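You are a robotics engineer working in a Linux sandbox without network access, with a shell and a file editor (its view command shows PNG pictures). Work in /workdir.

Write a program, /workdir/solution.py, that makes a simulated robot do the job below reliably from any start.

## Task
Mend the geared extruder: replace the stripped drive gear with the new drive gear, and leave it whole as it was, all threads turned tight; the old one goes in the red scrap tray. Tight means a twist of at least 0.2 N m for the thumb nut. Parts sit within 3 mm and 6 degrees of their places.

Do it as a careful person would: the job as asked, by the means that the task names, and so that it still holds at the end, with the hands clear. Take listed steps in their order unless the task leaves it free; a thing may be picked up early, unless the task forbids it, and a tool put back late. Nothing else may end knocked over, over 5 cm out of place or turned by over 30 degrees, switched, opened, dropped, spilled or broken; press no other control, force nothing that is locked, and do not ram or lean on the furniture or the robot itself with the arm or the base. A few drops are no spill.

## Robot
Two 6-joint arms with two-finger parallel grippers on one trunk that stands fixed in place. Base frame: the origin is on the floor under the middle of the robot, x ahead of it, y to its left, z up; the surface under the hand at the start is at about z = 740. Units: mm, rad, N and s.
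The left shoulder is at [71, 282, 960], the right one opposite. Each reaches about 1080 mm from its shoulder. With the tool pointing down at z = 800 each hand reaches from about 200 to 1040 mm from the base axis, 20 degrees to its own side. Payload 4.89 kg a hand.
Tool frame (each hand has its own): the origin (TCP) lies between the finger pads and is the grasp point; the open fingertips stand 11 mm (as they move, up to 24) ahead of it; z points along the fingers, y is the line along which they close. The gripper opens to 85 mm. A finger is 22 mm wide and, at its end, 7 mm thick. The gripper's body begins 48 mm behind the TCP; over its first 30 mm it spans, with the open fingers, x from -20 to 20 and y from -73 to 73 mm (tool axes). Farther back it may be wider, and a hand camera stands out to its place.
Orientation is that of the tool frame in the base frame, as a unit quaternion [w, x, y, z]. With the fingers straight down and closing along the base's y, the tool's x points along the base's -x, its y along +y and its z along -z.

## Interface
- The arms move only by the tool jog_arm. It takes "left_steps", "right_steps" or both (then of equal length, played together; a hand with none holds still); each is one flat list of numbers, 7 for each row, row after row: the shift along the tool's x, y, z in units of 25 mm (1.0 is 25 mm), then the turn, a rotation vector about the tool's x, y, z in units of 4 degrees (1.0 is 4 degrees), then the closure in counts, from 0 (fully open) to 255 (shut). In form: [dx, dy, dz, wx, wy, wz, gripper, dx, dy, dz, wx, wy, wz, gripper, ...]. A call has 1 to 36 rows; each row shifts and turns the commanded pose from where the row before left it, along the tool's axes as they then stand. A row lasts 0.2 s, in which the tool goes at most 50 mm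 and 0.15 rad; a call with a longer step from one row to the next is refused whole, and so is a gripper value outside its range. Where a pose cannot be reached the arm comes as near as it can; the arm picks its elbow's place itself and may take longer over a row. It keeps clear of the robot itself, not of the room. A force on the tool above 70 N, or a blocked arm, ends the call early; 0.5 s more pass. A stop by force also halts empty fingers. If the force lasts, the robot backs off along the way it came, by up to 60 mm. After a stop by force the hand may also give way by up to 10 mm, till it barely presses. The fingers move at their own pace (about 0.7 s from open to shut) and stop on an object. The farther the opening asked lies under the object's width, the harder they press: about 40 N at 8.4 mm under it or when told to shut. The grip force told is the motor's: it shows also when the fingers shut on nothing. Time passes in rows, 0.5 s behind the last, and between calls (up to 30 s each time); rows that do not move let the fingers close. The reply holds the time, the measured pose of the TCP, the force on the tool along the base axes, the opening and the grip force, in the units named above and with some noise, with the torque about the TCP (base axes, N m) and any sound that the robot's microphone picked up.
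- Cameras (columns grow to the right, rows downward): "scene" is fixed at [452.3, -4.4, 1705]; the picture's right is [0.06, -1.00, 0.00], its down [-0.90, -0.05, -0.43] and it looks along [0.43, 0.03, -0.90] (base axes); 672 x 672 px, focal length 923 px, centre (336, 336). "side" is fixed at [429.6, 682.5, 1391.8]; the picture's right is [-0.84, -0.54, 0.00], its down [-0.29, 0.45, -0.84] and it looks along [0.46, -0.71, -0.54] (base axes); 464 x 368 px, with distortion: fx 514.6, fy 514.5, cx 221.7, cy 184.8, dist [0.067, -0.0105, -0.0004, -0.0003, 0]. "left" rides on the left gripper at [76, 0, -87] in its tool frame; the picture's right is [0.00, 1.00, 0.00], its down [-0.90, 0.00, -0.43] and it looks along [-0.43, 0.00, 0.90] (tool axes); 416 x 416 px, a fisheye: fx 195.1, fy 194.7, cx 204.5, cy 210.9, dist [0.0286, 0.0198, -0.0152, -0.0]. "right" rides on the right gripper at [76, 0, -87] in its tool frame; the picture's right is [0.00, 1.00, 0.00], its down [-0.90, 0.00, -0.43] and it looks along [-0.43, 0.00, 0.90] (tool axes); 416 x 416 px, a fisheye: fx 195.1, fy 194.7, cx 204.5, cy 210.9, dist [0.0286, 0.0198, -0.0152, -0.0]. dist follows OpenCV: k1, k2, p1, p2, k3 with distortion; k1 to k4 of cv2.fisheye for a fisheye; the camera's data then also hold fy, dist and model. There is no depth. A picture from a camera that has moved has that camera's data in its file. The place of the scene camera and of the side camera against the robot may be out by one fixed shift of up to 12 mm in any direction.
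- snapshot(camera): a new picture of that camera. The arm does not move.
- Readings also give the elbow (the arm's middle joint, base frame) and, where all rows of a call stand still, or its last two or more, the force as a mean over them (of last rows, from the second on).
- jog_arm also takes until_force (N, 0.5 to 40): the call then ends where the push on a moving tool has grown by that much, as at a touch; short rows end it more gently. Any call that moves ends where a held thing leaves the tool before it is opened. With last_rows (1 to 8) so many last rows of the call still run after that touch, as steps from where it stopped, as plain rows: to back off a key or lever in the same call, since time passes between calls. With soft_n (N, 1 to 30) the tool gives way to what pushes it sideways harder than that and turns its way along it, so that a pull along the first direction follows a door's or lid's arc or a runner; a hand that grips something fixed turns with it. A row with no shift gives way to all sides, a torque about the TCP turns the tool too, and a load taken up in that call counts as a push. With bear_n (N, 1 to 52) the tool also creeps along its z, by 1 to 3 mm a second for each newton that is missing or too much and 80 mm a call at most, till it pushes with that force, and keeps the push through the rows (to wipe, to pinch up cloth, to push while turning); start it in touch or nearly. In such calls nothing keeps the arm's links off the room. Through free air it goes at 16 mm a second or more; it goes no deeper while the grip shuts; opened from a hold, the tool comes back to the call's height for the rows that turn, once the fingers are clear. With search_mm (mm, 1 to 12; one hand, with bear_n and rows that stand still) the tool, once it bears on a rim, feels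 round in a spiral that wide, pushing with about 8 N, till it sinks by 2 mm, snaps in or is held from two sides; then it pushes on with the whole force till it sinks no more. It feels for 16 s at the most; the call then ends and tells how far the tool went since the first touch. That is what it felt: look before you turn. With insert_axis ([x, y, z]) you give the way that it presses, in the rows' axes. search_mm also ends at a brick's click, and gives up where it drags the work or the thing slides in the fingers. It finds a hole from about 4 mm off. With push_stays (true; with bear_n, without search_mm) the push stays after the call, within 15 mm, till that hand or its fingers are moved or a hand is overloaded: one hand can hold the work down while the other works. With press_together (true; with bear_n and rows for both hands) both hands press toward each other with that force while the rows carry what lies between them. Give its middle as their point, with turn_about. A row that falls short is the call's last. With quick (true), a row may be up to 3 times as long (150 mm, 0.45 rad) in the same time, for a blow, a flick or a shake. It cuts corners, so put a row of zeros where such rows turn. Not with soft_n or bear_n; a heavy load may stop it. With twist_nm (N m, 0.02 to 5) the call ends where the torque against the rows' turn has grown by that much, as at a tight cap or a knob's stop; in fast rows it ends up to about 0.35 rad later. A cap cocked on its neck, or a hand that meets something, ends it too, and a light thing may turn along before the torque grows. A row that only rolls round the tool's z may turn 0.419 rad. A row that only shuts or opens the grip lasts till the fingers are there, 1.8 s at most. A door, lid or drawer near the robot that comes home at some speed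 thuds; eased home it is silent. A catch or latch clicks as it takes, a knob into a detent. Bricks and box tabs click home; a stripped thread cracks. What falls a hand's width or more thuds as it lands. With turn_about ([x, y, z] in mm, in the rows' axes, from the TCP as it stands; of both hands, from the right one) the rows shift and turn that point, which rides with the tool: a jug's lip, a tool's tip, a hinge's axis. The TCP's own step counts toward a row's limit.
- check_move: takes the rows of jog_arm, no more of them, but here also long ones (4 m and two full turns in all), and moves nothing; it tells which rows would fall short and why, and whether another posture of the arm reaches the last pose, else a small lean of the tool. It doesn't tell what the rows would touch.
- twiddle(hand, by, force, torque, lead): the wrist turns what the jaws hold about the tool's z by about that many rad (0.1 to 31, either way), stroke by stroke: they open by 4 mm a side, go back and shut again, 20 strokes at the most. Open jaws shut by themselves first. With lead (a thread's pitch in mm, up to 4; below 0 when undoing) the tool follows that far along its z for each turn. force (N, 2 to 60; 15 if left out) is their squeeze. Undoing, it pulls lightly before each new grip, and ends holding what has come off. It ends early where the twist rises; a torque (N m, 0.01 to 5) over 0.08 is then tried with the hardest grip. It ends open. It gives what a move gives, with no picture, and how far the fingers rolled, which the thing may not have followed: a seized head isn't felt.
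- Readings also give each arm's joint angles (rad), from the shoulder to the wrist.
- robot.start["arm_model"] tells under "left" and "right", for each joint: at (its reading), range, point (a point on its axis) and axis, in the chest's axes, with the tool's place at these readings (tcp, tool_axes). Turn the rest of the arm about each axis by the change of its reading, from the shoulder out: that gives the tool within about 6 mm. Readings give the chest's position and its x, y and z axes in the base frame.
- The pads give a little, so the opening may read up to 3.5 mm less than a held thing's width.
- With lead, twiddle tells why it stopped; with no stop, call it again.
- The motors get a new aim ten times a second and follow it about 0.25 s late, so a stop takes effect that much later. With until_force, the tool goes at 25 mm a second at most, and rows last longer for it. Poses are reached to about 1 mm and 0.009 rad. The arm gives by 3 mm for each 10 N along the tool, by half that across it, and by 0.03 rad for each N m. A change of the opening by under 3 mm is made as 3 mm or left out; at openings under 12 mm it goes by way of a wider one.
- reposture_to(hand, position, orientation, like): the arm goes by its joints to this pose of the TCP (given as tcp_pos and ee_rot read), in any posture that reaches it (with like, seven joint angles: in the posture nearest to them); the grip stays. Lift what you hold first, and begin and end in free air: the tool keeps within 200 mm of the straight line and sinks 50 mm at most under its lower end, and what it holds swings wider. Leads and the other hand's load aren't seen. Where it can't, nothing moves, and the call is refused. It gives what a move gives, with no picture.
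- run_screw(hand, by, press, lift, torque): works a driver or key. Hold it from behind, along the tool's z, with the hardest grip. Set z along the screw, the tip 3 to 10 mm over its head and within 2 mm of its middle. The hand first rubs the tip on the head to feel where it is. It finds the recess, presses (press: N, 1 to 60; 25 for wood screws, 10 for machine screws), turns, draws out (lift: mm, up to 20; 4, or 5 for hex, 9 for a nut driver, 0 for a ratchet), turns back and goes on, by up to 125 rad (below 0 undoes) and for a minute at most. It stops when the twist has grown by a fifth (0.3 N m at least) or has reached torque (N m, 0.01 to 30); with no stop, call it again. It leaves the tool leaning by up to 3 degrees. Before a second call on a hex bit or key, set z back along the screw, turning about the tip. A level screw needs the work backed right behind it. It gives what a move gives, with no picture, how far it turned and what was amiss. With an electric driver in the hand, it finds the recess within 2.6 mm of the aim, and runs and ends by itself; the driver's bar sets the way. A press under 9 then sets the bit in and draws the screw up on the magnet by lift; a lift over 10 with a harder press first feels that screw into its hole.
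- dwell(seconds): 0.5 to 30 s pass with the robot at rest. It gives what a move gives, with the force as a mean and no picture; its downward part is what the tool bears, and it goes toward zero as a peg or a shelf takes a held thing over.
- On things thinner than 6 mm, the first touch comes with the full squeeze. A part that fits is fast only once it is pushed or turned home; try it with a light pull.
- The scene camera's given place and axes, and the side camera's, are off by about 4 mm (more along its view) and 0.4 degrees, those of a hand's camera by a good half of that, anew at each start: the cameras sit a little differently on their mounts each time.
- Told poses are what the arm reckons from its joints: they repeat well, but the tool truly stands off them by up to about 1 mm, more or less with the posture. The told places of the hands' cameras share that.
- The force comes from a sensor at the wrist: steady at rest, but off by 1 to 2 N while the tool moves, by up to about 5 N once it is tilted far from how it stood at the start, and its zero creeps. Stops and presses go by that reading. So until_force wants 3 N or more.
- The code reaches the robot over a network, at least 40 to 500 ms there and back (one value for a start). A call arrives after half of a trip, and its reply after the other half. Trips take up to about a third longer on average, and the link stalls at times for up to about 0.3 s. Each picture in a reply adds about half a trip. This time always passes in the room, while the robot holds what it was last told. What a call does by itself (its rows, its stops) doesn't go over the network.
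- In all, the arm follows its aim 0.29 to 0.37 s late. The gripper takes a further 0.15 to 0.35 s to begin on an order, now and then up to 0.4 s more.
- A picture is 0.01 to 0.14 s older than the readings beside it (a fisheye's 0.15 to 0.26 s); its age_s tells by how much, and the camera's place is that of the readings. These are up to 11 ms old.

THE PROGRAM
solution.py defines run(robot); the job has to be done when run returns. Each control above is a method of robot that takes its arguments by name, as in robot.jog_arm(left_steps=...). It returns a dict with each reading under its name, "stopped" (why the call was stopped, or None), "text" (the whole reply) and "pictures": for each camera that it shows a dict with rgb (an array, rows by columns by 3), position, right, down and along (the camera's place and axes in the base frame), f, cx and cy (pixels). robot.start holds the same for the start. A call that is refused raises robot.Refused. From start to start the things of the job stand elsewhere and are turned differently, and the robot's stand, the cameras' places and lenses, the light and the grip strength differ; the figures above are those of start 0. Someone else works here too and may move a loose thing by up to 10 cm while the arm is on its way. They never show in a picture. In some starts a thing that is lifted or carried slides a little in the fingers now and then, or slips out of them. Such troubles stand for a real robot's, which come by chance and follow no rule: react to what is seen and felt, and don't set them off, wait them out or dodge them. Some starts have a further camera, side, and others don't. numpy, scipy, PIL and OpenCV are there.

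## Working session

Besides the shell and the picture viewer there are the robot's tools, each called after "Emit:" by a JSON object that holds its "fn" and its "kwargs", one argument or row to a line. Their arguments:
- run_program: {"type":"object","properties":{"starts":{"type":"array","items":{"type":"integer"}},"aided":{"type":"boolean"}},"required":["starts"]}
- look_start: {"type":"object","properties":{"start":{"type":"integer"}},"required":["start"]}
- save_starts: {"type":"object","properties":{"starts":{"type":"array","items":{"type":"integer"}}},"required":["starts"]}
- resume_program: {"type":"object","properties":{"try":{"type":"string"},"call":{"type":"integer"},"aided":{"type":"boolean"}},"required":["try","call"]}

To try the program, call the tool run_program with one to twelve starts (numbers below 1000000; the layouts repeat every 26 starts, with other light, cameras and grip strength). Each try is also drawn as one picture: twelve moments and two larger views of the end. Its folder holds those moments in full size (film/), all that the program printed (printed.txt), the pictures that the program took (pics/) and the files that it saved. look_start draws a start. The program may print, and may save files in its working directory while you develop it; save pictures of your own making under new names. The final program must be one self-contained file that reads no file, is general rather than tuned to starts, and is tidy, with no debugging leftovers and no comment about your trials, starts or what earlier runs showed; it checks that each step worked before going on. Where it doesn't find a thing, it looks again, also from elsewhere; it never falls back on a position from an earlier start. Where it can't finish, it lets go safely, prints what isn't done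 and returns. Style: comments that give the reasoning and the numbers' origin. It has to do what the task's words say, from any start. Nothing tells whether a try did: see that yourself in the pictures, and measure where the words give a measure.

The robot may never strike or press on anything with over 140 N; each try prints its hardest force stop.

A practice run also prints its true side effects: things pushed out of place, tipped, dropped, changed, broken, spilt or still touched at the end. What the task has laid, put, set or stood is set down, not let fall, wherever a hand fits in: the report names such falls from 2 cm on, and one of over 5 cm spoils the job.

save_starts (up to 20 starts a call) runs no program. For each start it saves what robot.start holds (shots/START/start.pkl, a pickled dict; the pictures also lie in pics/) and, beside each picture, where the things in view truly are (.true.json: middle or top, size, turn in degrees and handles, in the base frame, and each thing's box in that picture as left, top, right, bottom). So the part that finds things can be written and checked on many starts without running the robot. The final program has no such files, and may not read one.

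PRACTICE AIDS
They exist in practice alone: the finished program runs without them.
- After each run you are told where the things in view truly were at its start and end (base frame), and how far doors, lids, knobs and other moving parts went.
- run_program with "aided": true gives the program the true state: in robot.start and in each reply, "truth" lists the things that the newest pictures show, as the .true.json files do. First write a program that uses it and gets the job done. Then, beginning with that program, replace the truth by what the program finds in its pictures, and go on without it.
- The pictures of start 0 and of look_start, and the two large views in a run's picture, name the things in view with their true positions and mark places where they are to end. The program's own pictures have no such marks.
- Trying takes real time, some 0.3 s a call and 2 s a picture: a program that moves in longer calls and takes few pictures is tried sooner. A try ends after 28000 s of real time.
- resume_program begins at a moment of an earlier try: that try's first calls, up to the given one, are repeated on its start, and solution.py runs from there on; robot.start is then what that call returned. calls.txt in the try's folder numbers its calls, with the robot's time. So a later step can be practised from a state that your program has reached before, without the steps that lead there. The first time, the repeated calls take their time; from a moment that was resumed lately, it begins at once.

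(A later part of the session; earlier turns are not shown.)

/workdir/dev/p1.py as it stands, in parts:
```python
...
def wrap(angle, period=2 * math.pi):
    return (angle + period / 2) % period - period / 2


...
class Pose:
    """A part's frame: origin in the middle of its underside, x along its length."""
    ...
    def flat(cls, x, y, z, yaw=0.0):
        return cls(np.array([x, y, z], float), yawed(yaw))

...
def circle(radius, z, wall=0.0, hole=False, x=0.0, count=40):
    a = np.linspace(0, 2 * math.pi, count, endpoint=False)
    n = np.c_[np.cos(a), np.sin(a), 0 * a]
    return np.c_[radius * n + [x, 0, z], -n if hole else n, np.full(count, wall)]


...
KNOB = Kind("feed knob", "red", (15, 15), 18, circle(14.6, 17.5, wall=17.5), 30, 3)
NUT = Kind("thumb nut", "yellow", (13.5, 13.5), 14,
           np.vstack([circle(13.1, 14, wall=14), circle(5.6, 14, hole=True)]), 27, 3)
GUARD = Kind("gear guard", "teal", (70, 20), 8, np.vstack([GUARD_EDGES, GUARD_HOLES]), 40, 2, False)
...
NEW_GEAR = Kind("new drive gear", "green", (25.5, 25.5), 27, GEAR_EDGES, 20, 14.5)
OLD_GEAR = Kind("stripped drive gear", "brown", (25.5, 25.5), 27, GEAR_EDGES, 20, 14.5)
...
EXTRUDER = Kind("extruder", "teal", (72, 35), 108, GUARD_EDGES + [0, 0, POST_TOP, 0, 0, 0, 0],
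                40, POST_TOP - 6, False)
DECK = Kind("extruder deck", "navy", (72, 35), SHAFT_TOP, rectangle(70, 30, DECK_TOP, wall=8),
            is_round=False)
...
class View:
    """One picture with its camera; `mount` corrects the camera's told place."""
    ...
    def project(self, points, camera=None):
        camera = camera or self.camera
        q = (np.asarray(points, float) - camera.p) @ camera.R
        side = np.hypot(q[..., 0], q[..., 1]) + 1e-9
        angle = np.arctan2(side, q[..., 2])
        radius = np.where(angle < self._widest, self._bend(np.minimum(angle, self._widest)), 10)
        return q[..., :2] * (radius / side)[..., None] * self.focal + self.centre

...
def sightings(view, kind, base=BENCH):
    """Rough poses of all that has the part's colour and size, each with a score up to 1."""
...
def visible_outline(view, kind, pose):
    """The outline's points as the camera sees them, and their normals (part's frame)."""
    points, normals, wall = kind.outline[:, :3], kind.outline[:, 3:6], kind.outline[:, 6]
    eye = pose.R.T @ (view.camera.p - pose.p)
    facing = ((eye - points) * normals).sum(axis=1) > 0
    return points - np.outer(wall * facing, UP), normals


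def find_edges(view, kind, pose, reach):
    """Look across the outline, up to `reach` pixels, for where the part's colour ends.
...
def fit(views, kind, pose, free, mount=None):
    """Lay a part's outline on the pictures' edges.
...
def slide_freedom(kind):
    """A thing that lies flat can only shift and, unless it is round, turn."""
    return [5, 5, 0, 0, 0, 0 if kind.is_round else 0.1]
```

```bash
cd /workdir; cat dev/xlib.py; cat dev/tv.py; cat dev/reach.py; cat dev/mont.py; cat solution.py; nproc; free -g
```

```text
import math, pickle
import numpy as np
from scipy.spatial.transform import Rotation as Rot

def down(yaw=0.0, lean=0.0):
    return Rot.from_euler('z', yaw, degrees=True).as_matrix() @ np.diag([-1.0, 1.0, -1.0]) @ Rot.from_euler('y', lean, degrees=True).as_matrix()
def cnt(w): return float(np.clip((85.3-w)*3, 0, 255))
class X:
    def __init__(s, robot, g=None):
        s.r = robot; s.last = robot.start; s.g = g or {'left': 0, 'right': 0}; s.cmd={h:s.pose(h) for h in s.g}
    def pose(s, h):
        q = s.last[h + '_ee_rot']
        return np.array(s.last[h + '_tcp_pos'], float), Rot.from_quat([q[1], q[2], q[3], q[0]]).as_matrix()
    def sync(s,h): s.cmd[h]=s.pose(h)
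    def show(s,tag,h):
        r=s.last
        extra=[l for l in r['text'].split('\n') if not l.startswith(('left_','right_','chest','time_s','left joints allow','right joints allow'))]
        p,R=s.pose(h)
        print(tag,h[0],'t%.0f'%r['time_s'], p, 'e',np.round(p-s.cmd[h][0],1), np.round(Rot.from_matrix(R@s.cmd[h][1].T).as_rotvec()*57.3,1), 'F', r[h+'_wrist_force'], 'M', r[h+'_moment'], 'w', r[h+'_gripper_width'], r[h+'_gripper_force'], *extra)
    def call(s, name, show=None, h='left', **kw):
        r = getattr(s.r, name)(**kw)
        if 'left_tcp_pos' in r: s.last = r
        if show: s.show(show,h)
        if r['stopped'] or name in('twiddle','reposture_to') or 'bear_n' in kw or 'soft_n' in kw: s.sync(h)
        return r
    def rows(s, h, p, R, g=None, step=40, turn=0.14):
        p0, R0 = s.cmd[h]
        if g is not None: s.g[h] = g
        rv = Rot.from_matrix(R0.T @ R).as_rotvec()
        n = max(1, math.ceil(np.linalg.norm(p - p0) / step), math.ceil(np.linalg.norm(rv) / turn))
        out = []
        for i in range(n):
            Ri = R0 @ Rot.from_rotvec(rv * i / n).as_matrix()
            out += list(Ri.T @ (p - p0) / n / 25) + list(np.degrees(rv / n) / 4) + [s.g[h]]
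        return [float(v) for v in out]
    def go(s, h, p, R=None, g=None, step=40, show='go', turn=0.14, still=0, **kw):
        p=np.array(p,float); R=s.cmd[h][1] if R is None else R
        rows=s.rows(h, p, R, g, step, turn)+[0,0,0,0,0,0,s.g[h]]*still
        s.cmd[h]=(p,R)
        for i in range(0,len(rows),36*7):
            r=s.call('jog_arm', show=show, h=h, **{h + '_steps': rows[i:i+36*7]}, **kw)
            if r['stopped']: break
        return r
    def by(s,h,d,**kw): return s.go(h,s.cmd[h][0]+np.array(d,float),**kw)
    def grip(s,h,g,show='grip'): return s.by(h,[0,0,0],g=g,show=show)
    def snap(s, cam, tag):
        r = s.r.snapshot(camera=cam)
        pickle.dump(dict(pic=r['pictures'][cam], read={k:v for k,v in s.last.items() if k not in('pictures',)}, truth=r.get('truth')), open(f'{tag}.pkl', 'wb'))
        s.t=r.get('truth')
        return r
    def tell(s,*names):
        print('   TRUE',[(t['name'],t['centre'],t['yaw'],t['tilt']) for t in s.t if 'centre' in t and (not names or t['name'] in names)])
    def truth(s, name, r=None):
        t=(r or s.last)['truth']
        return [x for x in t if x['name']==name]
import sys; sys.path.insert(0,'dev')
from p1 import *; import pickle, json
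np.set_printoptions(precision=1,suppress=True)
names={EXTRUDER:'gear guard',NEW_GEAR:'new drive gear',TRAY:'red scrap tray'}
for s in range(26):
    d=pickle.load(open(f'shots/{s}/start.pkl','rb')); T=[]
    for c in d['pictures']: T+=json.load(open(f'shots/{s}/pics/000_{c}.true.json'))['things']
    V={c:View(p) for c,p in d['pictures'].items()}
    out=[]
    for k,n in names.items():
        t=[x.get('centre',x.get('top')) for x in T if x['name']==n][0]; o=k.name[:3]+':'
        for c,v in V.items():
            for sc,p in sightings(v,k):
                e=gap(p.p,t); o+=(' %s%.0f/%.0f'%(c[:2],sc*10,e) if e<40 else ' !%s%.0f(%.0f,%.0f)'%(c[:2],sc*10,*p.p[:2]))
        out.append(o)
    print(s,' | '.join(out))
import json,pickle,numpy as np
d=pickle.load(open('shots/0/start.pkl','rb'))
for h in ('left','right'):
    m=d['arm_model'][h]; P=np.array(m['point']);A=np.array(m['axis'])
    n=A[1]
    def inpl(v): return v-n*(v@n)
    print(h,'upper',np.linalg.norm(inpl(P[3]-P[1])),'fore',np.linalg.norm(inpl(P[4]-P[3])),'w',np.linalg.norm(inpl(P[6]-P[5])),'lat',(np.array(m['tcp'])-P[0])@n,'sh',inpl(P[1]-P[0]), np.array(m['tcp'])-P[5])
def margin(p,h):
    b=np.array([60,420 if h=='L' else -420])
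    r=np.sqrt(np.sum((np.array(p[:2])-b)**2)-133.3**2)-99.7
    return 817.1-np.hypot(r,p[2]+242-960)
for s in range(26):
    T=[]
    for c in ['scene','left','right','side']:
        T+=json.load(open(f'shots/{s}/pics/000_{c}.true.json'))['things']
    g=lambda n:[t.get('centre',t.get('top')) for t in T if t['name']==n]
    nuts=g('thumb nut')[:2]; k=g('feed knob')[0]; ng=g('new drive gear')[0]; tr=g('red scrap tray')[0]
    d=pickle.load(open(f'shots/{s}/start.pkl','rb'))
    f=lambda p,z:'%4d/%4d'%(margin([p[0],p[1],z],'L'),margin([p[0],p[1],z],'R'))
    print('%2d'%s,'nuts',f(nuts[0],860),f(nuts[1],860),'knob',f(k,880),'new',f(ng,765),'tray',f(tr,770),tr,d['chest position'],d['arm_model']['left']['point'][0])
import sys,pickle
from PIL import Image, ImageDraw
# mont.py scale cols [crop=x0,y0,x1,y1] files...
a=sys.argv[1:]; sc=float(a[0]); cols=int(a[1]); a=a[2:]; crop=None
if a[0].startswith('crop='): crop=tuple(int(v) for v in a[0][5:].split(',')); a=a[1:]
ims=[]
for f in a:
    im=Image.fromarray(pickle.load(open(f,'rb'))['pic']['rgb']) if f.endswith('.pkl') else Image.open(f).convert('RGB')
    if crop: im=im.crop(crop)
    im=im.resize((int(im.width*sc),int(im.height*sc)),Image.LANCZOS); ImageDraw.Draw(im).text((3,3),f.split('/')[-1],fill=(255,0,255),font_size=14); ims.append(im)
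w=max(i.width for i in ims);h=max(i.height for i in ims)
W=Image.new('RGB',(w*cols,h*((len(ims)+cols-1)//cols)))
for i,im in enumerate(ims): W.paste(im,(w*(i%cols),h*(i//cols)))
W.save('/tmp/m.png')
import math, pickle
import numpy as np
from scipy.spatial.transform import Rotation as Rot

def down(yaw=0.0, lean=0.0):
    return Rot.from_euler('z', yaw, degrees=True).as_matrix() @ np.diag([-1.0, 1.0, -1.0]) @ Rot.from_euler('y', lean, degrees=True).as_matrix()
def cnt(w): return float(np.clip((85.3-w)*3, 0, 255))
class X:
    def __init__(s, robot, g=None):
        s.r = robot; s.last = robot.start; s.g = g or {'left': 0, 'right': 0}; s.cmd={h:s.pose(h) for h in s.g}
    def pose(s, h):
        q = s.last[h + '_ee_rot']
        return np.array(s.last[h + '_tcp_pos'], float), Rot.from_quat([q[1], q[2], q[3], q[0]]).as_matrix()
    def sync(s,h): s.cmd[h]=s.pose(h)
    def show(s,tag,h):
        r=s.last
        extra=[l for l in r['text'].split('\n') if not l.startswith(('left_','right_','chest','time_s','left joints allow','right joints allow'))]
        p,R=s.pose(h)
        print(tag,h[0],'t%.0f'%r['time_s'], p, 'e',np.round(p-s.cmd[h][0],1), np.round(Rot.from_matrix(R@s.cmd[h][1].T).as_rotvec()*57.3,1), 'F', r[h+'_wrist_force'], 'M', r[h+'_moment'], 'w', r[h+'_gripper_width'], r[h+'_gripper_force'], *extra)
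    def call(s, name, show=None, h='left', **kw):
        r = getattr(s.r, name)(**kw)
        if 'left_tcp_pos' in r: s.last = r
        if show: s.show(show,h)
        if r['stopped'] or name in('twiddle','reposture_to') or 'bear_n' in kw or 'soft_n' in kw: s.sync(h)
        return r
    def rows(s, h, p, R, g=None, step=40, turn=0.14):
        p0, R0 = s.cmd[h]
        if g is not None: s.g[h] = g
        rv = Rot.from_matrix(R0.T @ R).as_rotvec()
        n = max(1, math.ceil(np.linalg.norm(p - p0) / step), math.ceil(np.linalg.norm(rv) / turn))
        out = []
        for i in range(n):
            Ri = R0 @ Rot.from_rotvec(rv * i / n).as_matrix()
            out += list(Ri.T @ (p - p0) / n / 25) + list(np.degrees(rv / n) / 4) + [s.g[h]]
        return [float(v) for v in out]
    def go(s, h, p, R=None, g=None, step=40, show='go', turn=0.14, still=0, **kw):
        p=np.array(p,float); R=s.cmd[h][1] if R is None else R
        rows=s.rows(h, p, R, g, step, turn)+[0,0,0,0,0,0,s.g[h]]*still
        s.cmd[h]=(p,R)
        for i in range(0,len(rows),36*7):
            r=s.call('jog_arm', show=show, h=h, **{h + '_steps': rows[i:i+36*7]}, **kw)
            if r['stopped']: break
        return r
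    def by(s,h,d,**kw): return s.go(h,s.cmd[h][0]+np.array(d,float),**kw)
    def grip(s,h,g,show='grip'): return s.by(h,[0,0,0],g=g,show=show)
    def snap(s, cam, tag):
        r = s.r.snapshot(camera=cam)
        pickle.dump(dict(pic=r['pictures'][cam], read={k:v for k,v in s.last.items() if k not in('pictures',)}, truth=r.get('truth')), open(f'{tag}.pkl', 'wb'))
        s.t=r.get('truth')
        return r
    def tell(s,*names):
        print('   TRUE',[(t['name'],t['centre'],t['yaw'],t['tilt']) for t in s.t if 'centre' in t and (not names or t['name'] in names)])
    def truth(s, name, r=None):
        t=(r or s.last)['truth']
        return [x for x in t if x['name']==name]
import time
def run(robot):
    t0=time.time()
    x = X(robot,{'left':cnt(41.6),'right':255}); L='left'; R='right'
    S=np.array([574.8,78.6,0.])
    x.go(L,[575,270,768],down(0),step=20); x.grip(L,255)
    x.by(L,[0,0,120],show=None); x.go(L,S+[1.5,0,878],still=1); x.snap(L,'g0')
    x.go(L,S+[1.5,0,850],step=2,until_force=5); x.snap(L,'g1'); x.tell('thumb nut')
    r=x.by(L,[0,0,0],still=1,bear_n=8,search_mm=4,show='search'); x.snap(L,'g1b'); x.tell('thumb nut')
    if x.pose(L)[0][2]>865: return
    def roll(a,g,step=0.415):
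        n=math.ceil(abs(a)/step); return [0,0,0,0,0,math.degrees(a/n)/4,g]*n
    def sh(dz,g): return [0,0,dz/25,0,0,0,g]
    def jog(rows,tag,**kw):
        r=x.call('jog_arm',left_steps=rows,**kw); x.sync(L); x.show(tag+' j6 %.2f'%r['left_joint angles'][6],L); return r
    op=cnt(35); cl=cnt(25)
    j=x.last['left_joint angles'][6]
    jog(sh(0,op)+roll(j-2.95,op),'back')
    for i in range(5):
        jog(sh(0,cl)+sh(1.0,cl)+roll(5.9,cl)+sh(0,cl)*2,'fwd',twist_nm=0.12); x.snap(L,'g2'); print([(t['centre'],t['yaw']) for t in x.t if t['name']=='thumb nut'][0],time.time()-t0)
        j=x.last['left_joint angles'][6]
        jog(sh(0,op)+roll(j-2.95,op),'back')
    for i in range(3):
        r=jog(sh(0,cl)+sh(1.0,cl)+roll(5.9,cl,0.2)+sh(0,cl)*2,'fwd',twist_nm=0.08); x.snap(L,'g2'); print([(t['centre'],t['yaw']) for t in x.t if t['name']=='thumb nut'][0],time.time()-t0)
        if r['stopped']: break
        j=x.last['left_joint angles'][6]
        jog(sh(0,op)+roll(j-2.95,op),'back')
    j=x.last['left_joint angles'][6]
    jog(sh(0,op)+roll(j-1.5,op)+sh(0,255)+sh(0,255)*2,'back')
    for i in range(14):
        r=jog(roll(0.07,255)+sh(0,255)*2,'tight'); 
        if i%3==2: x.snap(L,'g3'); print([(t['centre'],t['yaw']) for t in x.t if t['name'] in('thumb nut','extruder body')][:2])
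2
               total        used        free      shared  buff/cache   available
Mem:               3           0           3           0           0           3
Swap:              0           0           0
```

View /workdir/start0/pics/000_scene.png

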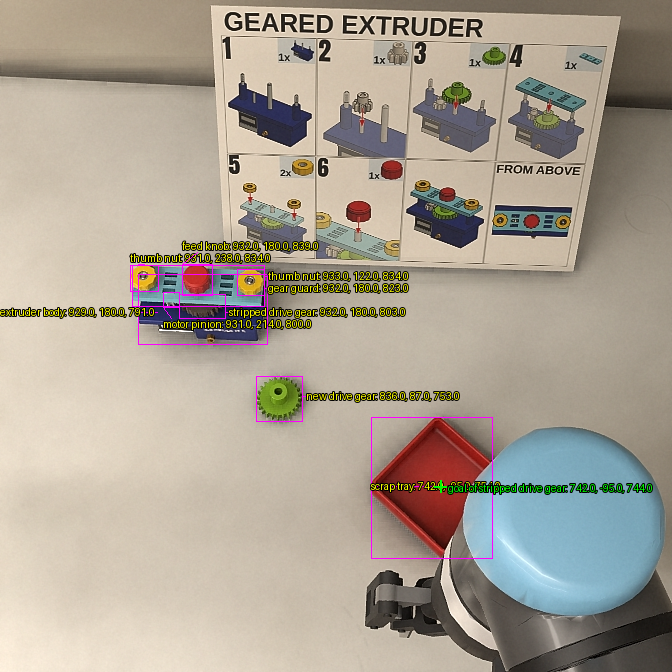

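```bash
cd /workdir; ls runs/007_start2 runs/008_start5 runs/006_start2; python dev/mont.py 1 4 runs/007_start2/e{0,1,2,3,4,5,6,7,8,9,10}.pkl runs/008_start5/f0.pkl; cat dev/cam.py; cat dev/lay.py
```

```text
runs/006_start2:
calls.txt
d0.pkl
d1.pkl
d2.pkl
d3.pkl
d4.pkl
d5.pkl
film
film.png
pics
printed.txt
solution.py

runs/007_start2:
calls.txt
e0.pkl
e1.pkl
e10.pkl
e2.pkl
e3.pkl
e4.pkl
e5.pkl
e6.pkl
e7.pkl
e8.pkl
e9.pkl
film
film.png
pics
printed.txt
solution.py

runs/008_start5:
calls.txt
f0.pkl
f1.pkl
f2.pkl
f3.pkl
film
film.png
pics
printed.txt
solution.py
import numpy as np, cv2
class Cam:
    def __init__(s,p):
        s.rgb=p['rgb']; s.pos=np.array(p['position'],float)
        R=np.array([p['right'],p['down'],p['along']],float); u,_,v=np.linalg.svd(R); s.R=u@v
        s.f=np.array([p['f'],p.get('fy',p['f'])]); s.c=np.array([p['cx'],p['cy']]); s.model=p.get('model'); s.k=np.array(p.get('dist',[0]*5),float)
    def proj(s,P):
        q=(np.asarray(P,float)-s.pos)@s.R.T
        if s.model=='fisheye':
            r=np.hypot(q[...,0],q[...,1])+1e-9; t=np.arctan2(r,q[...,2]); k=s.k
            td=t*(1+k[0]*t**2+k[1]*t**4+k[2]*t**6+k[3]*t**8); td=np.where(t<1.3,td,10)
            return q[...,:2]*(td/r)[...,None]*s.f+s.c
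        x=q[...,:2]/q[...,2:]; r2=(x**2).sum(-1,keepdims=True); k=s.k
        return x*(1+k[0]*r2+k[1]*r2**2+k[4]*r2**3)*s.f+s.c
    def ortho(s,x0,x1,y0,y1,z,res):
        X,Y=np.meshgrid(np.arange(x1,x0,-res),np.arange(y1,y0,-res),indexing='ij')
        uv=s.proj(np.stack([X,Y,np.full_like(X,z,dtype=float)],-1)).astype(np.float32)
        return cv2.remap(s.rgb,uv[...,0],uv[...,1],cv2.INTER_CUBIC)
import json,pickle,numpy as np
from PIL import Image, ImageDraw
for s in range(26):
    T={}
    for c in ['scene','left','right','side']:
        try: j=json.load(open(f'shots/{s}/pics/000_{c}.true.json'))
        except: continue
        for t in j['things']:
            T.setdefault(t['name'],t)
    d=pickle.load(open(f'shots/{s}/start.pkl','rb'))
    f=lambda n:([int(x) for x in T[n].get('centre')],int(T[n]['yaw']),[int(x) for x in T[n]['size']]) if n in T else None
    print(s,'body',f('extruder body'),'new',f('new drive gear'),'tray',f('scrap tray'), set(T)-{'extruder body','new drive gear','scrap tray','red scrap tray','motor pinion','gear guard','thumb nut','feed knob','stripped drive gear'})
    print('    ',d['left_tcp_pos'],d['right_tcp_pos'],d['pictures']['scene']['position'],len(d['pictures']))
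for k,r in enumerate([range(0,9),range(9,18),range(18,26)]):
    W=Image.new('RGB',(672*3,672*3))
    for i,s in enumerate(r):
        d=pickle.load(open(f'shots/{s}/start.pkl','rb'))
        im=Image.fromarray(d['pictures']['scene']['rgb']); ImageDraw.Draw(im).text((5,5),str(s),fill=(255,0,255),font_size=30)
        W.paste(im,(672*(i%3),672*(i//3)))
    W.resize((1500,1500),Image.LANCZOS).save(f'/tmp/m{k}.png')
```

View /tmp/m.png

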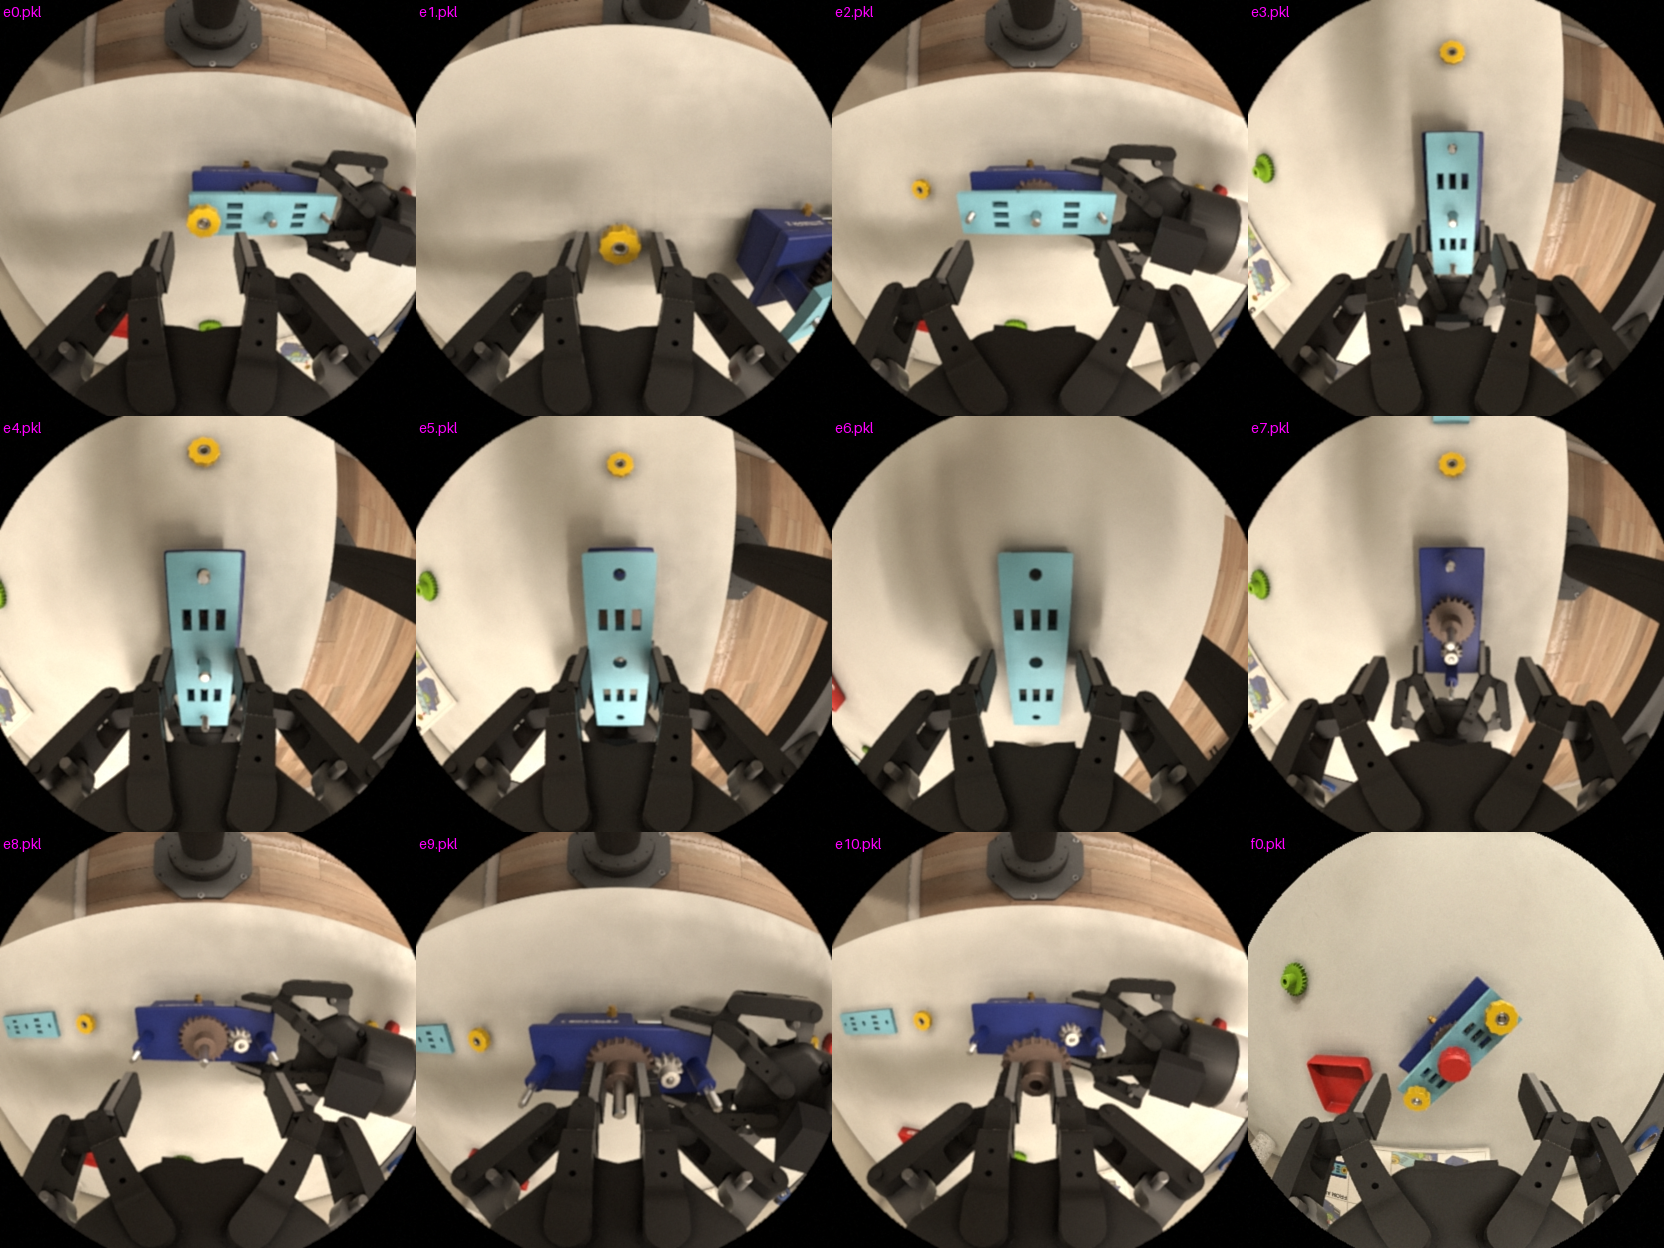

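```bash
cd /workdir; cat > dev/tf.py <<'EOF'
import sys; sys.path.insert(0,'dev')
from p1 import *; import pickle, json, time
np.set_printoptions(precision=2,suppress=True,linewidth=200)
def load(f): return pickle.load(open(f,'rb'))
def T(d,n): return [t for t in d['truth'] if t['name']==n]
for s in (5,11,14,16,18,22):
    D=[load(f'runs/008_start{s}/f{i}.pkl') for i in range(4)]
    g=T(D[0],'gear guard')[0]
    print('start',s,'true guard',g['centre'],g['yaw'],g['tilt'], 'cam z',D[0]['pic']['position'])
    V=[View(d['pic']) for d in D]
    for v in V[:2]:
        S=sightings(v,EXTRUDER)
        if not S: print('  none'); continue
        t0=time.time(); p,q,m=fit([v],EXTRUDER,S[0][1],slide_freedom(EXTRUDER))
        print('  single',S[0][1].p,p.p-g['centre'],np.degrees(wrap(p.yaw-np.radians(g['yaw']),np.pi)).round(2),round(q,2),round(time.time()-t0,2))
    t0=time.time(); p,q,m=fit(V[:2],EXTRUDER,p,slide_freedom(EXTRUDER),np.zeros(6))
    print('  both  ',p.p-g['centre'],np.degrees(wrap(p.yaw-np.radians(g['yaw']),np.pi)).round(2),round(q,2),m[:3],np.degrees(m[3:]),round(time.time()-t0,2))
    for d in D[2:]:
        n=T(d,'new drive gear')
        if not n: continue
        v=View(d['pic'],m); S=sightings(v,NEW_GEAR)
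        if not S: print('  gear none'); continue
        p,q,_=fit([v],NEW_GEAR,max(S,key=lambda x:x[0])[1],slide_freedom(NEW_GEAR))
        print('  gear',S[0][0].round(2),S[0][1].p-n[0]['centre'],p.p-n[0]['centre'],round(q,2))
EOF
python dev/tf.py
```

```text
start 5 true guard [778.0, 134.0, 823.0] -41.0 0 cam z [688.1 134.3 987.2]
  single [782.35 136.2  740.  ] [  2.57   2.27 -83.  ] -0.09 0.66 0.02
  single [782.   132.41 740.  ] [  3.1   -0.25 -83.  ] -0.21 0.72 0.02
  both   [  1.37   0.64 -83.  ] -0.17 0.69 [-1.19 -0.15 -0.17] [ 0.3  -0.12 -0.03] 0.04Traceback (most recent call last):
  File "/workdir/dev/tf.py", line 24, in <module>
    print('  gear',S[0][0].round(2),S[0][1].p-n[0]['centre'],p.p-n[0]['centre'],round(q,2))
                   ^^^^^^^^^^^^^
AttributeError: 'float' object has no attribute 'round'
```

```bash
cd /workdir; sed -i 's/S\[0\]\[0\].round(2)/round(S[0][0],2)/' dev/tf.py; python dev/tf.py
```

```text
start 5 true guard [778.0, 134.0, 823.0] -41.0 0 cam z [688.1 134.3 987.2]
  single [782.35 136.2  740.  ] [  2.57   2.27 -83.  ] -0.09 0.66 0.02
  single [782.   132.41 740.  ] [  3.1   -0.25 -83.  ] -0.21 0.72 0.02
  both   [  1.37   0.64 -83.  ] -0.17 0.69 [-1.19 -0.15 -0.17] [ 0.3  -0.12 -0.03] 0.05
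  gear 0.89 [  0.86   0.43 -13.  ] [  1.29   0.89 -13.  ] 0.8
  gear 0.92 [  0.19   0.45 -13.  ] [  1.24   0.11 -13.  ] 0.61
start 11 true guard [823.0, 121.0, 823.0] -37.0 0 cam z [732.5 119.4 987.1]
  single [826.26 121.18 740.  ] [  1.41   0.44 -83.  ] 0.49 0.7 0.02
  single [826.18 118.   740.  ] [  2.34  -1.32 -83.  ] 0.57 0.68 0.02
  both   [  0.96  -1.38 -83.  ] 0.52 0.68 [-1.34  0.    1.49] [ 0.19 -0.09 -0.02] 0.05
  gear 0.88 [ -0.26  -1.58 -13.  ] [ -0.52  -0.85 -13.  ] 0.61
  gear 0.92 [ -0.63  -1.43 -13.  ] [ -0.23  -0.78 -13.  ] 0.53
start 14 true guard [818.0, 193.0, 823.0] -98.0 0 cam z [728.6 194.1 987.6]
  single [819.12 193.05 740.  ] [ -0.45   0.29 -83.  ] -0.51 0.61 0.02
  single [817.72 192.45 740.  ] [ -0.79   1.33 -83.  ] -0.36 0.72 0.02
  both   [  0.06   0.97 -83.  ] -0.41 0.67 [ 0.95  1.34 -0.45] [ 0.27 -0.07 -0.05] 0.05
  gear 0.85 [ -0.33   0.58 -13.  ] [ -0.57   1.49 -13.  ] 0.45
  gear 0.9 [ -1.16   0.96 -13.  ] [  0.62   1.1  -13.  ] 0.61
start 16 true guard [800.0, 136.0, 823.0] -41.0 0 cam z [708.3 135.  986.8]
  single [797.52 132.93 740.  ] [ -2.57  -3.99 -83.  ] 0.3 0.56 0.02
  single [798.98 134.92 740.  ] [ -1.11  -0.69 -83.  ] 0.4 0.64 0.02
  both   [ -0.49  -2.82 -83.  ] 0.4 0.66 [ 0.23  1.49 -2.27] [-0.34  0.07  0.03] 0.05
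  gear 0.83 [ -1.    -3.38 -13.  ] [ -0.21  -1.96 -13.  ] 0.44
  gear 0.88 [ -1.99  -2.74 -13.  ] [ -0.47  -2.5  -13.  ] 0.58
start 18 true guard [749.0, 229.0, 823.0] -92.0 0 cam z [657.6 228.2 987.6]
  single [748.71 226.09 740.  ] [ -1.82  -3.07 -83.  ] 0.18 0.63 0.02
  single [747.33 225.08 740.  ] [ -2.26  -3.21 -83.  ] 0.14 0.72 0.02
  both   [ -1.81  -2.71 -83.  ] 0.19 0.69 [ 0.54  0.27 -2.55] [ 0.09 -0.09 -0.05] 0.04
  gear 0.89 [ -2.41  -1.58 -13.  ] [ -1.92  -1.36 -13.  ] 0.75
  gear 0.93 [ -3.12  -2.24 -13.  ] [ -1.84  -2.26 -13.  ] 0.67
start 22 true guard [765.0, 98.0, 823.0] -41.0 0 cam z [675.4  98.  986.9]
  single [769.05  96.25 740.  ] [  2.79  -1.82 -83.  ] 0.32 0.65 0.02
  single [766.1   94.67 740.  ] [  0.45  -2.14 -83.  ] 0.37 0.7 0.02
  both   [  1.39  -0.55 -83.  ] 0.39 0.68 [ 1.78 -0.8  -1.11] [ 0.13 -0.18 -0.1 ] 0.05
  gear 0.91 [  0.55  -0.73 -13.  ] [  0.84  -1.06 -13.  ] 0.7
  gear 0.93 [  0.05  -0.85 -13.  ] [  1.6   -0.37 -13.  ] 0.61
```

```bash
cd /workdir; cat > dev/tf2.py <<'EOF'
import sys; sys.path.insert(0,'dev')
from p1 import *; import pickle, json, time, glob
np.set_printoptions(precision=2,suppress=True,linewidth=200)
def load(f): return pickle.load(open(f,'rb'))
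def T(d,n): return [t for t in d['truth'] if t['name']==n]
D=[load(f'runs/007_start2/e{i}.pkl') for i in range(11)]
g0=Pose.flat(575,20,740,math.pi/2)
V=[View(d['pic']) for d in D]
for i in (0,2,3):
    p,q,m=fit([V[i]],EXTRUDER,g0,slide_freedom(EXTRUDER)); print(i,p.p,np.degrees(p.yaw).round(2),round(q,2),D[i]['read']['right_tcp_pos'],T(D[i],'gear guard')[0]['centre'])
p,q,m=fit([V[0],V[2],V[3]],EXTRUDER,g0,slide_freedom(EXTRUDER),np.zeros(6)); print(p.p,np.degrees(p.yaw),q,m[:3],np.degrees(m[3:]))
V=[View(d['pic'],m) for d in D]
for i in (0,2,3,4):
    p,q,_=fit([V[i]],EXTRUDER,g0,slide_freedom(EXTRUDER)); print('guard',i,p.p,np.degrees(p.yaw).round(2),round(q,2))
for i in (7,8,9,10):
    p,q,_=fit([V[i]],DECK,g0,slide_freedom(DECK)); print('deck',i,p.p,np.degrees(p.yaw).round(2),round(q,2))
for i in (7,8):
    p,q,_=fit([V[i]],OLD_GEAR,Pose.flat(575,20,790),slide_freedom(OLD_GEAR)); print('old',i,p.p,round(q,2))
for i in (4,5):
    t=np.array(D[i]['read']['right_tcp_pos']); g=Pose.flat(t[0],t[1],t[2]-24.5,math.pi/2)
    for free in ([3,.5,0,0,0,.02],[3,.5,3,0,.1,.02]):
        p,q,_=fit([V[i]],GUARD,g,free); print('inhand guard',i,p.p-g.p,np.degrees(Rotation.from_matrix(g.R.T@p.R).as_rotvec()),round(q,2))
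for i in (9,10):
    t=np.array(D[i]['read']['right_tcp_pos']); g=Pose.flat(t[0],t[1],t[2]-37.5,0)
    for free in ([3,.5,0,0,0,0],[3,.5,3,0,.1,0]):
        p,q,_=fit([V[i]],OLD_GEAR,g,free); print('inhand gear',i,p.p-g.p,np.degrees(Rotation.from_matrix(g.R.T@p.R).as_rotvec()),round(q,2))
for f in sorted(glob.glob('runs/00[456]_start2/*.pkl')+glob.glob('runs/010_start2/*.pkl')):
    d=load(f); print(f,d['pic']['position'],d['read']['left_tcp_pos'],d['read']['left_gripper_width'])
EOF
python dev/tf2.py; grep -h -o "stopped[^']*" runs/*/printed.txt | sort | uniq -c | sort -rn | head -20; head -c 1500 runs/010_start2/printed.txt
```

```text
0 [576.23  20.25 740.  ] 89.68 0.78 [573.7, -36.9, 889.8] [574.0, 20.0, 823.0]
2 [575.54  20.54 740.  ] 89.55 0.9 [575.1, 21.3, 890.8] [574.0, 20.0, 823.0]
3 [575.05  21.8  740.  ] 89.94 0.99 [574.9, 20.8, 890.8] [574.0, 20.0, 823.0]
[574.68  20.74 740.  ] 90.28370103179974 0.8850574712643678 [ 1.54  0.17 -1.41] [ 0.32 -0.42 -0.62]
guard 0 [574.66  20.57 740.  ] 90.29 0.78
guard 2 [574.68  20.87 740.  ] 90.27 0.91
guard 3 [574.67  20.74 740.  ] 90.26 0.99
guard 4 [575.16  21.06 740.  ] 90.17 0.97
deck 7 [574.14  21.66 740.  ] 90.0 0.7
deck 8 [575.42  22.69 740.  ] 92.03 0.45
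deck 9 [576.49  22.6  740.  ] 90.54 0.3
deck 10 [576.08  22.47 740.  ] 90.58 0.38
old 7 [573.98  24.84 790.  ] 0.2
old 8 [575.67  20.91 790.  ] 0.27
inhand guard 4 [ 0.44 -0.02  0.  ] [0.   0.   0.15] 0.89
inhand guard 4 [ 0.45 -0.06  0.04] [0.   0.4  0.14] 0.88
inhand guard 5 [ 0.22 -0.23  0.  ] [0.   0.   0.17] 0.97
inhand guard 5 [ 0.26 -0.   -0.55] [0.   0.03 0.14] 0.98
inhand gear 9 [0.46 1.34 0.  ] [0. 0. 0.] 0.14
inhand gear 9 [0.82 1.1  2.03] [ 0.   -3.33  0.  ] 0.16
inhand gear 10 [-1.08  2.17  0.  ] [0. 0. 0.] 0.05
inhand gear 10 [ 1.79  0.09 -0.18] [ 0.   15.23  0.  ] 0.17
runs/004_start2/b0.pkl [713.8 199.  921.2] [740.4, 127.2, 833.9] 39.7
runs/004_start2/b1.pkl [ 576.    96.5 1001.2] [575.7, 19.9, 914.0] 60.2
runs/004_start2/b2.pkl [499.3  20.6 987. ] [574.6, 19.1, 899.7] 84.8
runs/004_start2/b3.pkl [ 575.3 -201.8  853.6] [574.6, 19.2, 899.7] 84.8
runs/004_start2/b4.pkl [ 575.6 -145.1  774. ] [574.5, 19.1, 899.8] 84.8
runs/004_start2/b5.pkl [ 575.3 -144.9  774.3] [574.5, 19.1, 899.8] 84.8
runs/004_start2/b6.pkl [499.3  20.6 987. ] [574.5, 19.1, 899.8] 84.8
runs/004_start2/b7.pkl [ 638.9  -88.8 1761.1] [574.5, 19.1, 899.8] 84.8
runs/004_start2/b8.pkl [1141.  -421.3 1590.8] [574.5, 19.1, 899.8] 84.8
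runs/004_start2/b9.pkl [499.1  21.5 967.9] [574.5, 19.8, 880.6] 30.1
runs/005_start2/c0.pkl [499.3 330.6 868.2] [574.3, 329.6, 781.1] 30.1
runs/005_start2/c1.pkl [499.  330.5 850.8] [574.1, 329.7, 763.7] 44.8
runs/005_start2/c2.pkl [501.   79.9 976.9] [575.8, 78.8, 889.4] 41.6
runs/005_start2/c3.pkl [529.3  19.3 940.9] [574.9, 78.0, 853.3] 41.3
runs/005_start2/c40.pkl [527.4  21.6 942. ] [574.7, 78.5, 854.3] 41.3
runs/005_start2/c41.pkl [527.   21.5 943.2] [574.2, 78.6, 855.8] 41.3
runs/005_start2/c42.pkl [524.7  21.6 944.2] [573.7, 78.1, 857.1] 41.3
runs/005_start2/c43.pkl [524.8  22.1 945.7] [573.6, 78.5, 858.7] 41.3
runs/005_start2/c44.pkl [524.5  21.9 946.3] [573.7, 78.6, 859.6] 41.3
runs/006_start2/d0.pkl [623.2  21.1 951.5] [574.8, 78.3, 864.1] 26.9
runs/006_start2/d1.pkl [623.4  21.1 981.9] [574.9, 78.6, 894.1] 26.9
runs/006_start2/d2.pkl [498.8 270.5 867.5] [573.9, 270.5, 780.6] 26.9
runs/006_start2/d3.pkl [499.9 270.3 853.2] [575.0, 270.3, 766.3] 41.6
runs/006_start2/d4.pkl [498.9 -35.7 978.2] [573.6, -36.0, 890.8] 41.3
runs/006_start2/d5.pkl [505.3 -64.3 946.1] [574.5, -36.9, 858.7] 27.2
runs/010_start2/g0.pkl [501.1  79.2 965.7] [575.8, 78.3, 878.1] 26.2
runs/010_start2/g1.pkl [501.3  79.5 955.5] [576.0, 78.1, 868.1] 26.2
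runs/010_start2/g1b.pkl [499.6  80.4 947.7] [573.9, 79.1, 859.9] 26.2
runs/010_start2/g2.pkl [503.6  57.6 941.2] [574.5, 79.4, 853.2] 27.2
runs/010_start2/g3.pkl [504.4  57.5 941.1] [575.4, 79.3, 853.6] 27.2
      3 stopped in row 8 (left hand): the force on the tool changed by as much as was asked; the commanded pose now lies on the row
      3 stopped
      2 stopped: it has come off its thread and is still held
      2 stopped in row 7 (left hand): the force on the tool changed by as much as was asked; the commanded pose now lies on the row
      2 stopped in row 6 (right hand): the force on the tool changed by as much as was asked; the commanded pose now lies on the row
      2 stopped in row 5 (left hand): the force on the tool changed by as much as was asked; the commanded pose now lies on the row
      1 stopped in row 2 (left hand): it sank and bears again, or is held from two sides; the commanded pose is now the measured one
      1 stopped in row 15 (left hand): the torque grew by the amount asked; the commanded pose is now the measured one
      1 stopped in row 11 (right hand): the force on the tool changed by as much as was asked; the commanded pose now lies on the row
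go l t332 [574.7 269.3 766.8] e [-0.3 -0.7 -1.2] [-0.1  0.2 -0.2] F [-0.4, 0.4, 0.2] M [-0.03, -0.07, 0.02] w 41.6 0.2
grip l t334 [574.7 269.  767.1] e [-0.3 -1.  -0.9] [-0.1  0.2 -0.2] F [-1.0, 0.0, 1.4] M [0.02, -0.08, 0.01] w 26.2 43.4
go l t338 [575.8  78.3 878.1] e [-0.5 -0.3  0.1] [-0.1  0.2 -0.2] F [-0.3, -0.2, -0.8] M [0.05, -0.03, -0.01] w 26.2 42.4
go l t342 [576.   78.1 868.1] e [-0.3 -0.5 18.1] [-0.1  0.2 -0.2] F [-0.1, 0.1, 0.5] M [-0.02, 0.03, 0.01] w 26.2 42.6 stopped in row 8 (left hand): the force on the tool changed by as much as was asked; the commanded pose now lies on the row's line, as far along as the tool got
   TRUE [('thumb nut', [577.0, 78.0, 848.0], -103.0, 0), ('thumb nut', [575.0, -37.0, 834.0], -90.0, 0)]
search l t347 [573.9  79.1 859.9] e [-2.1  1.  -8.2] [-0.1  0.1  0.1] F [-0.7, -0.4, 1.4] M [0.09, -0.07, 0.01] w 26.2 42.6 the left tool went since the first touch: [-2.2, 1.2, -8.1] stopped in row 2 (left hand): it sank and bears again, or is held from two sides; the commanded pose is now the measured one
   TRUE [('thumb nut', [574.0, 79.0, 840.0], -103.0, 0), ('thumb nut', [574.0, -37.0, 834.0], -90.0, 0)]
back j6 2.96 l t351 [573.9  79.1 860. ] e [0. 0. 0.] [0. 0. 0.] F [-0.5, 0.1, 0.5] M [-0.02, -0.06, 0.0] w 34.6 0.2
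fwd j6 -2.95 l t356 [573.5  79.4 859. ] e [0. 0. 0.] [0. 0. 0.] F [-0.6, -0.1, -0.4] M [0.18, 0.01, 0.0] w 26.9 20.4
([574.0, 79.0, 839.0], -82.0) 112.14916706085205
back j6 2.95 l t361 [573.7  79.5 859.2] e [0. 0. 0.] [0. 
```

```bash
cd /workdir; cat > dev/tf3.py <<'EOF'
import sys; sys.path.insert(0,'dev')
from p1 import *; import pickle, json, time, glob
from PIL import Image
np.set_printoptions(precision=2,suppress=True,linewidth=200)
def load(f): return pickle.load(open(f,'rb'))
def T(d,n): return [t for t in d['truth'] if t['name']==n]
def tool(d,h='left'):
    q=d['read'][h+'_ee_rot']; return Pose(np.array(d['read'][h+'_tcp_pos']),Rotation.from_quat([*q[1:],q[0]]).as_matrix())
F=['004_start2/b2','005_start2/c2','005_start2/c3']
V=[View(load(f'runs/{f}.pkl')['pic']) for f in F]
g0=Pose.flat(575,20,740,math.pi/2)
p,q,m=fit(V,EXTRUDER,g0,slide_freedom(EXTRUDER),np.zeros(6)); print(p.p,np.degrees(p.yaw),q,m[:3],np.degrees(m[3:]))
tiles=[]
def draw(v,kind,p,S=5,W=50):
    pts,_=visible_outline(v,kind,p); uv=v.project(pts@p.R.T+p.p); c=uv.mean(0).astype(int)
    im=(np.clip(v.rgb*0.8,0,1)*255).astype(np.uint8)[c[1]-W:c[1]+W,c[0]-W:c[0]+W]
    im=cv2.resize(im,None,fx=S,fy=S,interpolation=cv2.INTER_CUBIC)
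    for u in uv: cv2.circle(im,tuple(((u-c+W+.5)*S).astype(int)),1,(255,0,255),-1)
    for u in find_edges(v,kind,p,2)[1]: cv2.circle(im,tuple(((u-c+W+.5)*S).astype(int)),1,(0,255,255),-1)
    tiles.append(im)
for f,kind,dz in (('004_start2/b9',KNOB,23),('005_start2/c0',KNOB,23),('005_start2/c1',KNOB,23.7),('006_start2/d1',NUT,26),('006_start2/d2',NUT,26),('006_start2/d3',NUT,26.3),('010_start2/g0',NUT,27),('010_start2/g1',NUT,27)):
    d=load(f'runs/{f}.pkl'); v=View(d['pic'],m); t=tool(d); yaw=math.atan2(-t.R[0,1],t.R[1,1])
    g=Pose.flat(t.p[0],t.p[1],t.p[2]-dz,yaw)
    for free in ([3,.5,0,0,0,0],[3,.5,3,0,0,0],[3,.5,3,0,.1,0]):
        p,q,_=fit([v],kind,g,free); print(f,kind.name,g.R.T@(p.p-g.p),np.degrees(Rotation.from_matrix(g.R.T@p.R).as_rotvec())[1].round(1),round(q,2),[np.array(x['centre'])-g.p-[0,0,kind.height/2] for x in T(d,kind.name)][:1] if free[2]==0 else '')
    draw(v,kind,p)
Image.fromarray(np.vstack([np.hstack(tiles[:4]),np.hstack(tiles[4:])])).save('/tmp/m.png')
EOF
python dev/tf3.py
```

```text
[576.79  22.21 740.  ] 91.01910593713488 0.7279693486590039 [-5.18  0.45 -3.49] [ 0.43  1.57 -1.03]
004_start2/b9 feed knob [-0.74 -0.25  0.  ] 0.0 0.3 [array([-0.5,  0.2,  0.4])]
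004_start2/b9 feed knob [ 6.67  1.7  -8.53] 0.0 0.9 
004_start2/b9 feed knob [ 7.24  1.67 -8.59] -4.5 0.9 
005_start2/c0 feed knob [2.12 1.28 0.  ] 0.0 0.45 [array([-0.3,  0.4, -0.1])]
005_start2/c0 feed knob [ 6.18  1.84 -7.8 ] 0.0 0.85 
005_start2/c0 feed knob [ 6.84  1.67 -7.94] -4.7 0.82 
005_start2/c1 feed knob [1.83 1.08 0.  ] 0.0 0.42 [array([-0.1,  0.3,  0. ])]
005_start2/c1 feed knob [ 6.1   1.41 -7.97] 0.0 0.88 
005_start2/c1 feed knob [ 5.74  0.97 -4.  ] -19.6 0.92 
006_start2/d1 thumb nut [ 0.91 -1.43  0.  ] 0.0 0.34 [array([ 0.1,  0.4, -0.1])]
006_start2/d1 thumb nut [ 7.71 -0.83 -9.76] 0.0 0.39 
006_start2/d1 thumb nut [ 5.95 -1.29 -2.44] -11.3 0.54 
006_start2/d2 thumb nut [1.45 1.08 0.  ] 0.0 0.78 [array([0.1, 0.5, 0.4])]
006_start2/d2 thumb nut [ 1.58  1.06 -0.17] 0.0 0.78 
006_start2/d2 thumb nut [ 7.36  1.39 -5.39] -7.2 0.94 
006_start2/d3 thumb nut [1.76 1.15 0.  ] 0.0 0.79 [array([ 0. , -0.3,  0. ])]
006_start2/d3 thumb nut [1.47 1.12 0.37] 0.0 0.79 
006_start2/d3 thumb nut [ 6.75  1.43 -4.43] -6.4 0.86 
010_start2/g0 thumb nut [1.78 0.58 0.  ] 0.0 0.79 [array([ 0.2, -0.3, -0.1])]
010_start2/g0 thumb nut [ 2.51  0.63 -0.96] 0.0 0.79 
010_start2/g0 thumb nut [ 7.63  0.89 -5.52] -6.8 0.94 
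010_start2/g1 thumb nut [1.57 1.07 0.  ] 0.0 0.79 [array([ 1. , -0.1, -0.1])]
010_start2/g1 thumb nut [ 2.85  1.13 -1.64] 0.0 0.79 
010_start2/g1 thumb nut [ 7.69  1.35 -5.8 ] -7.0 0.96 
```

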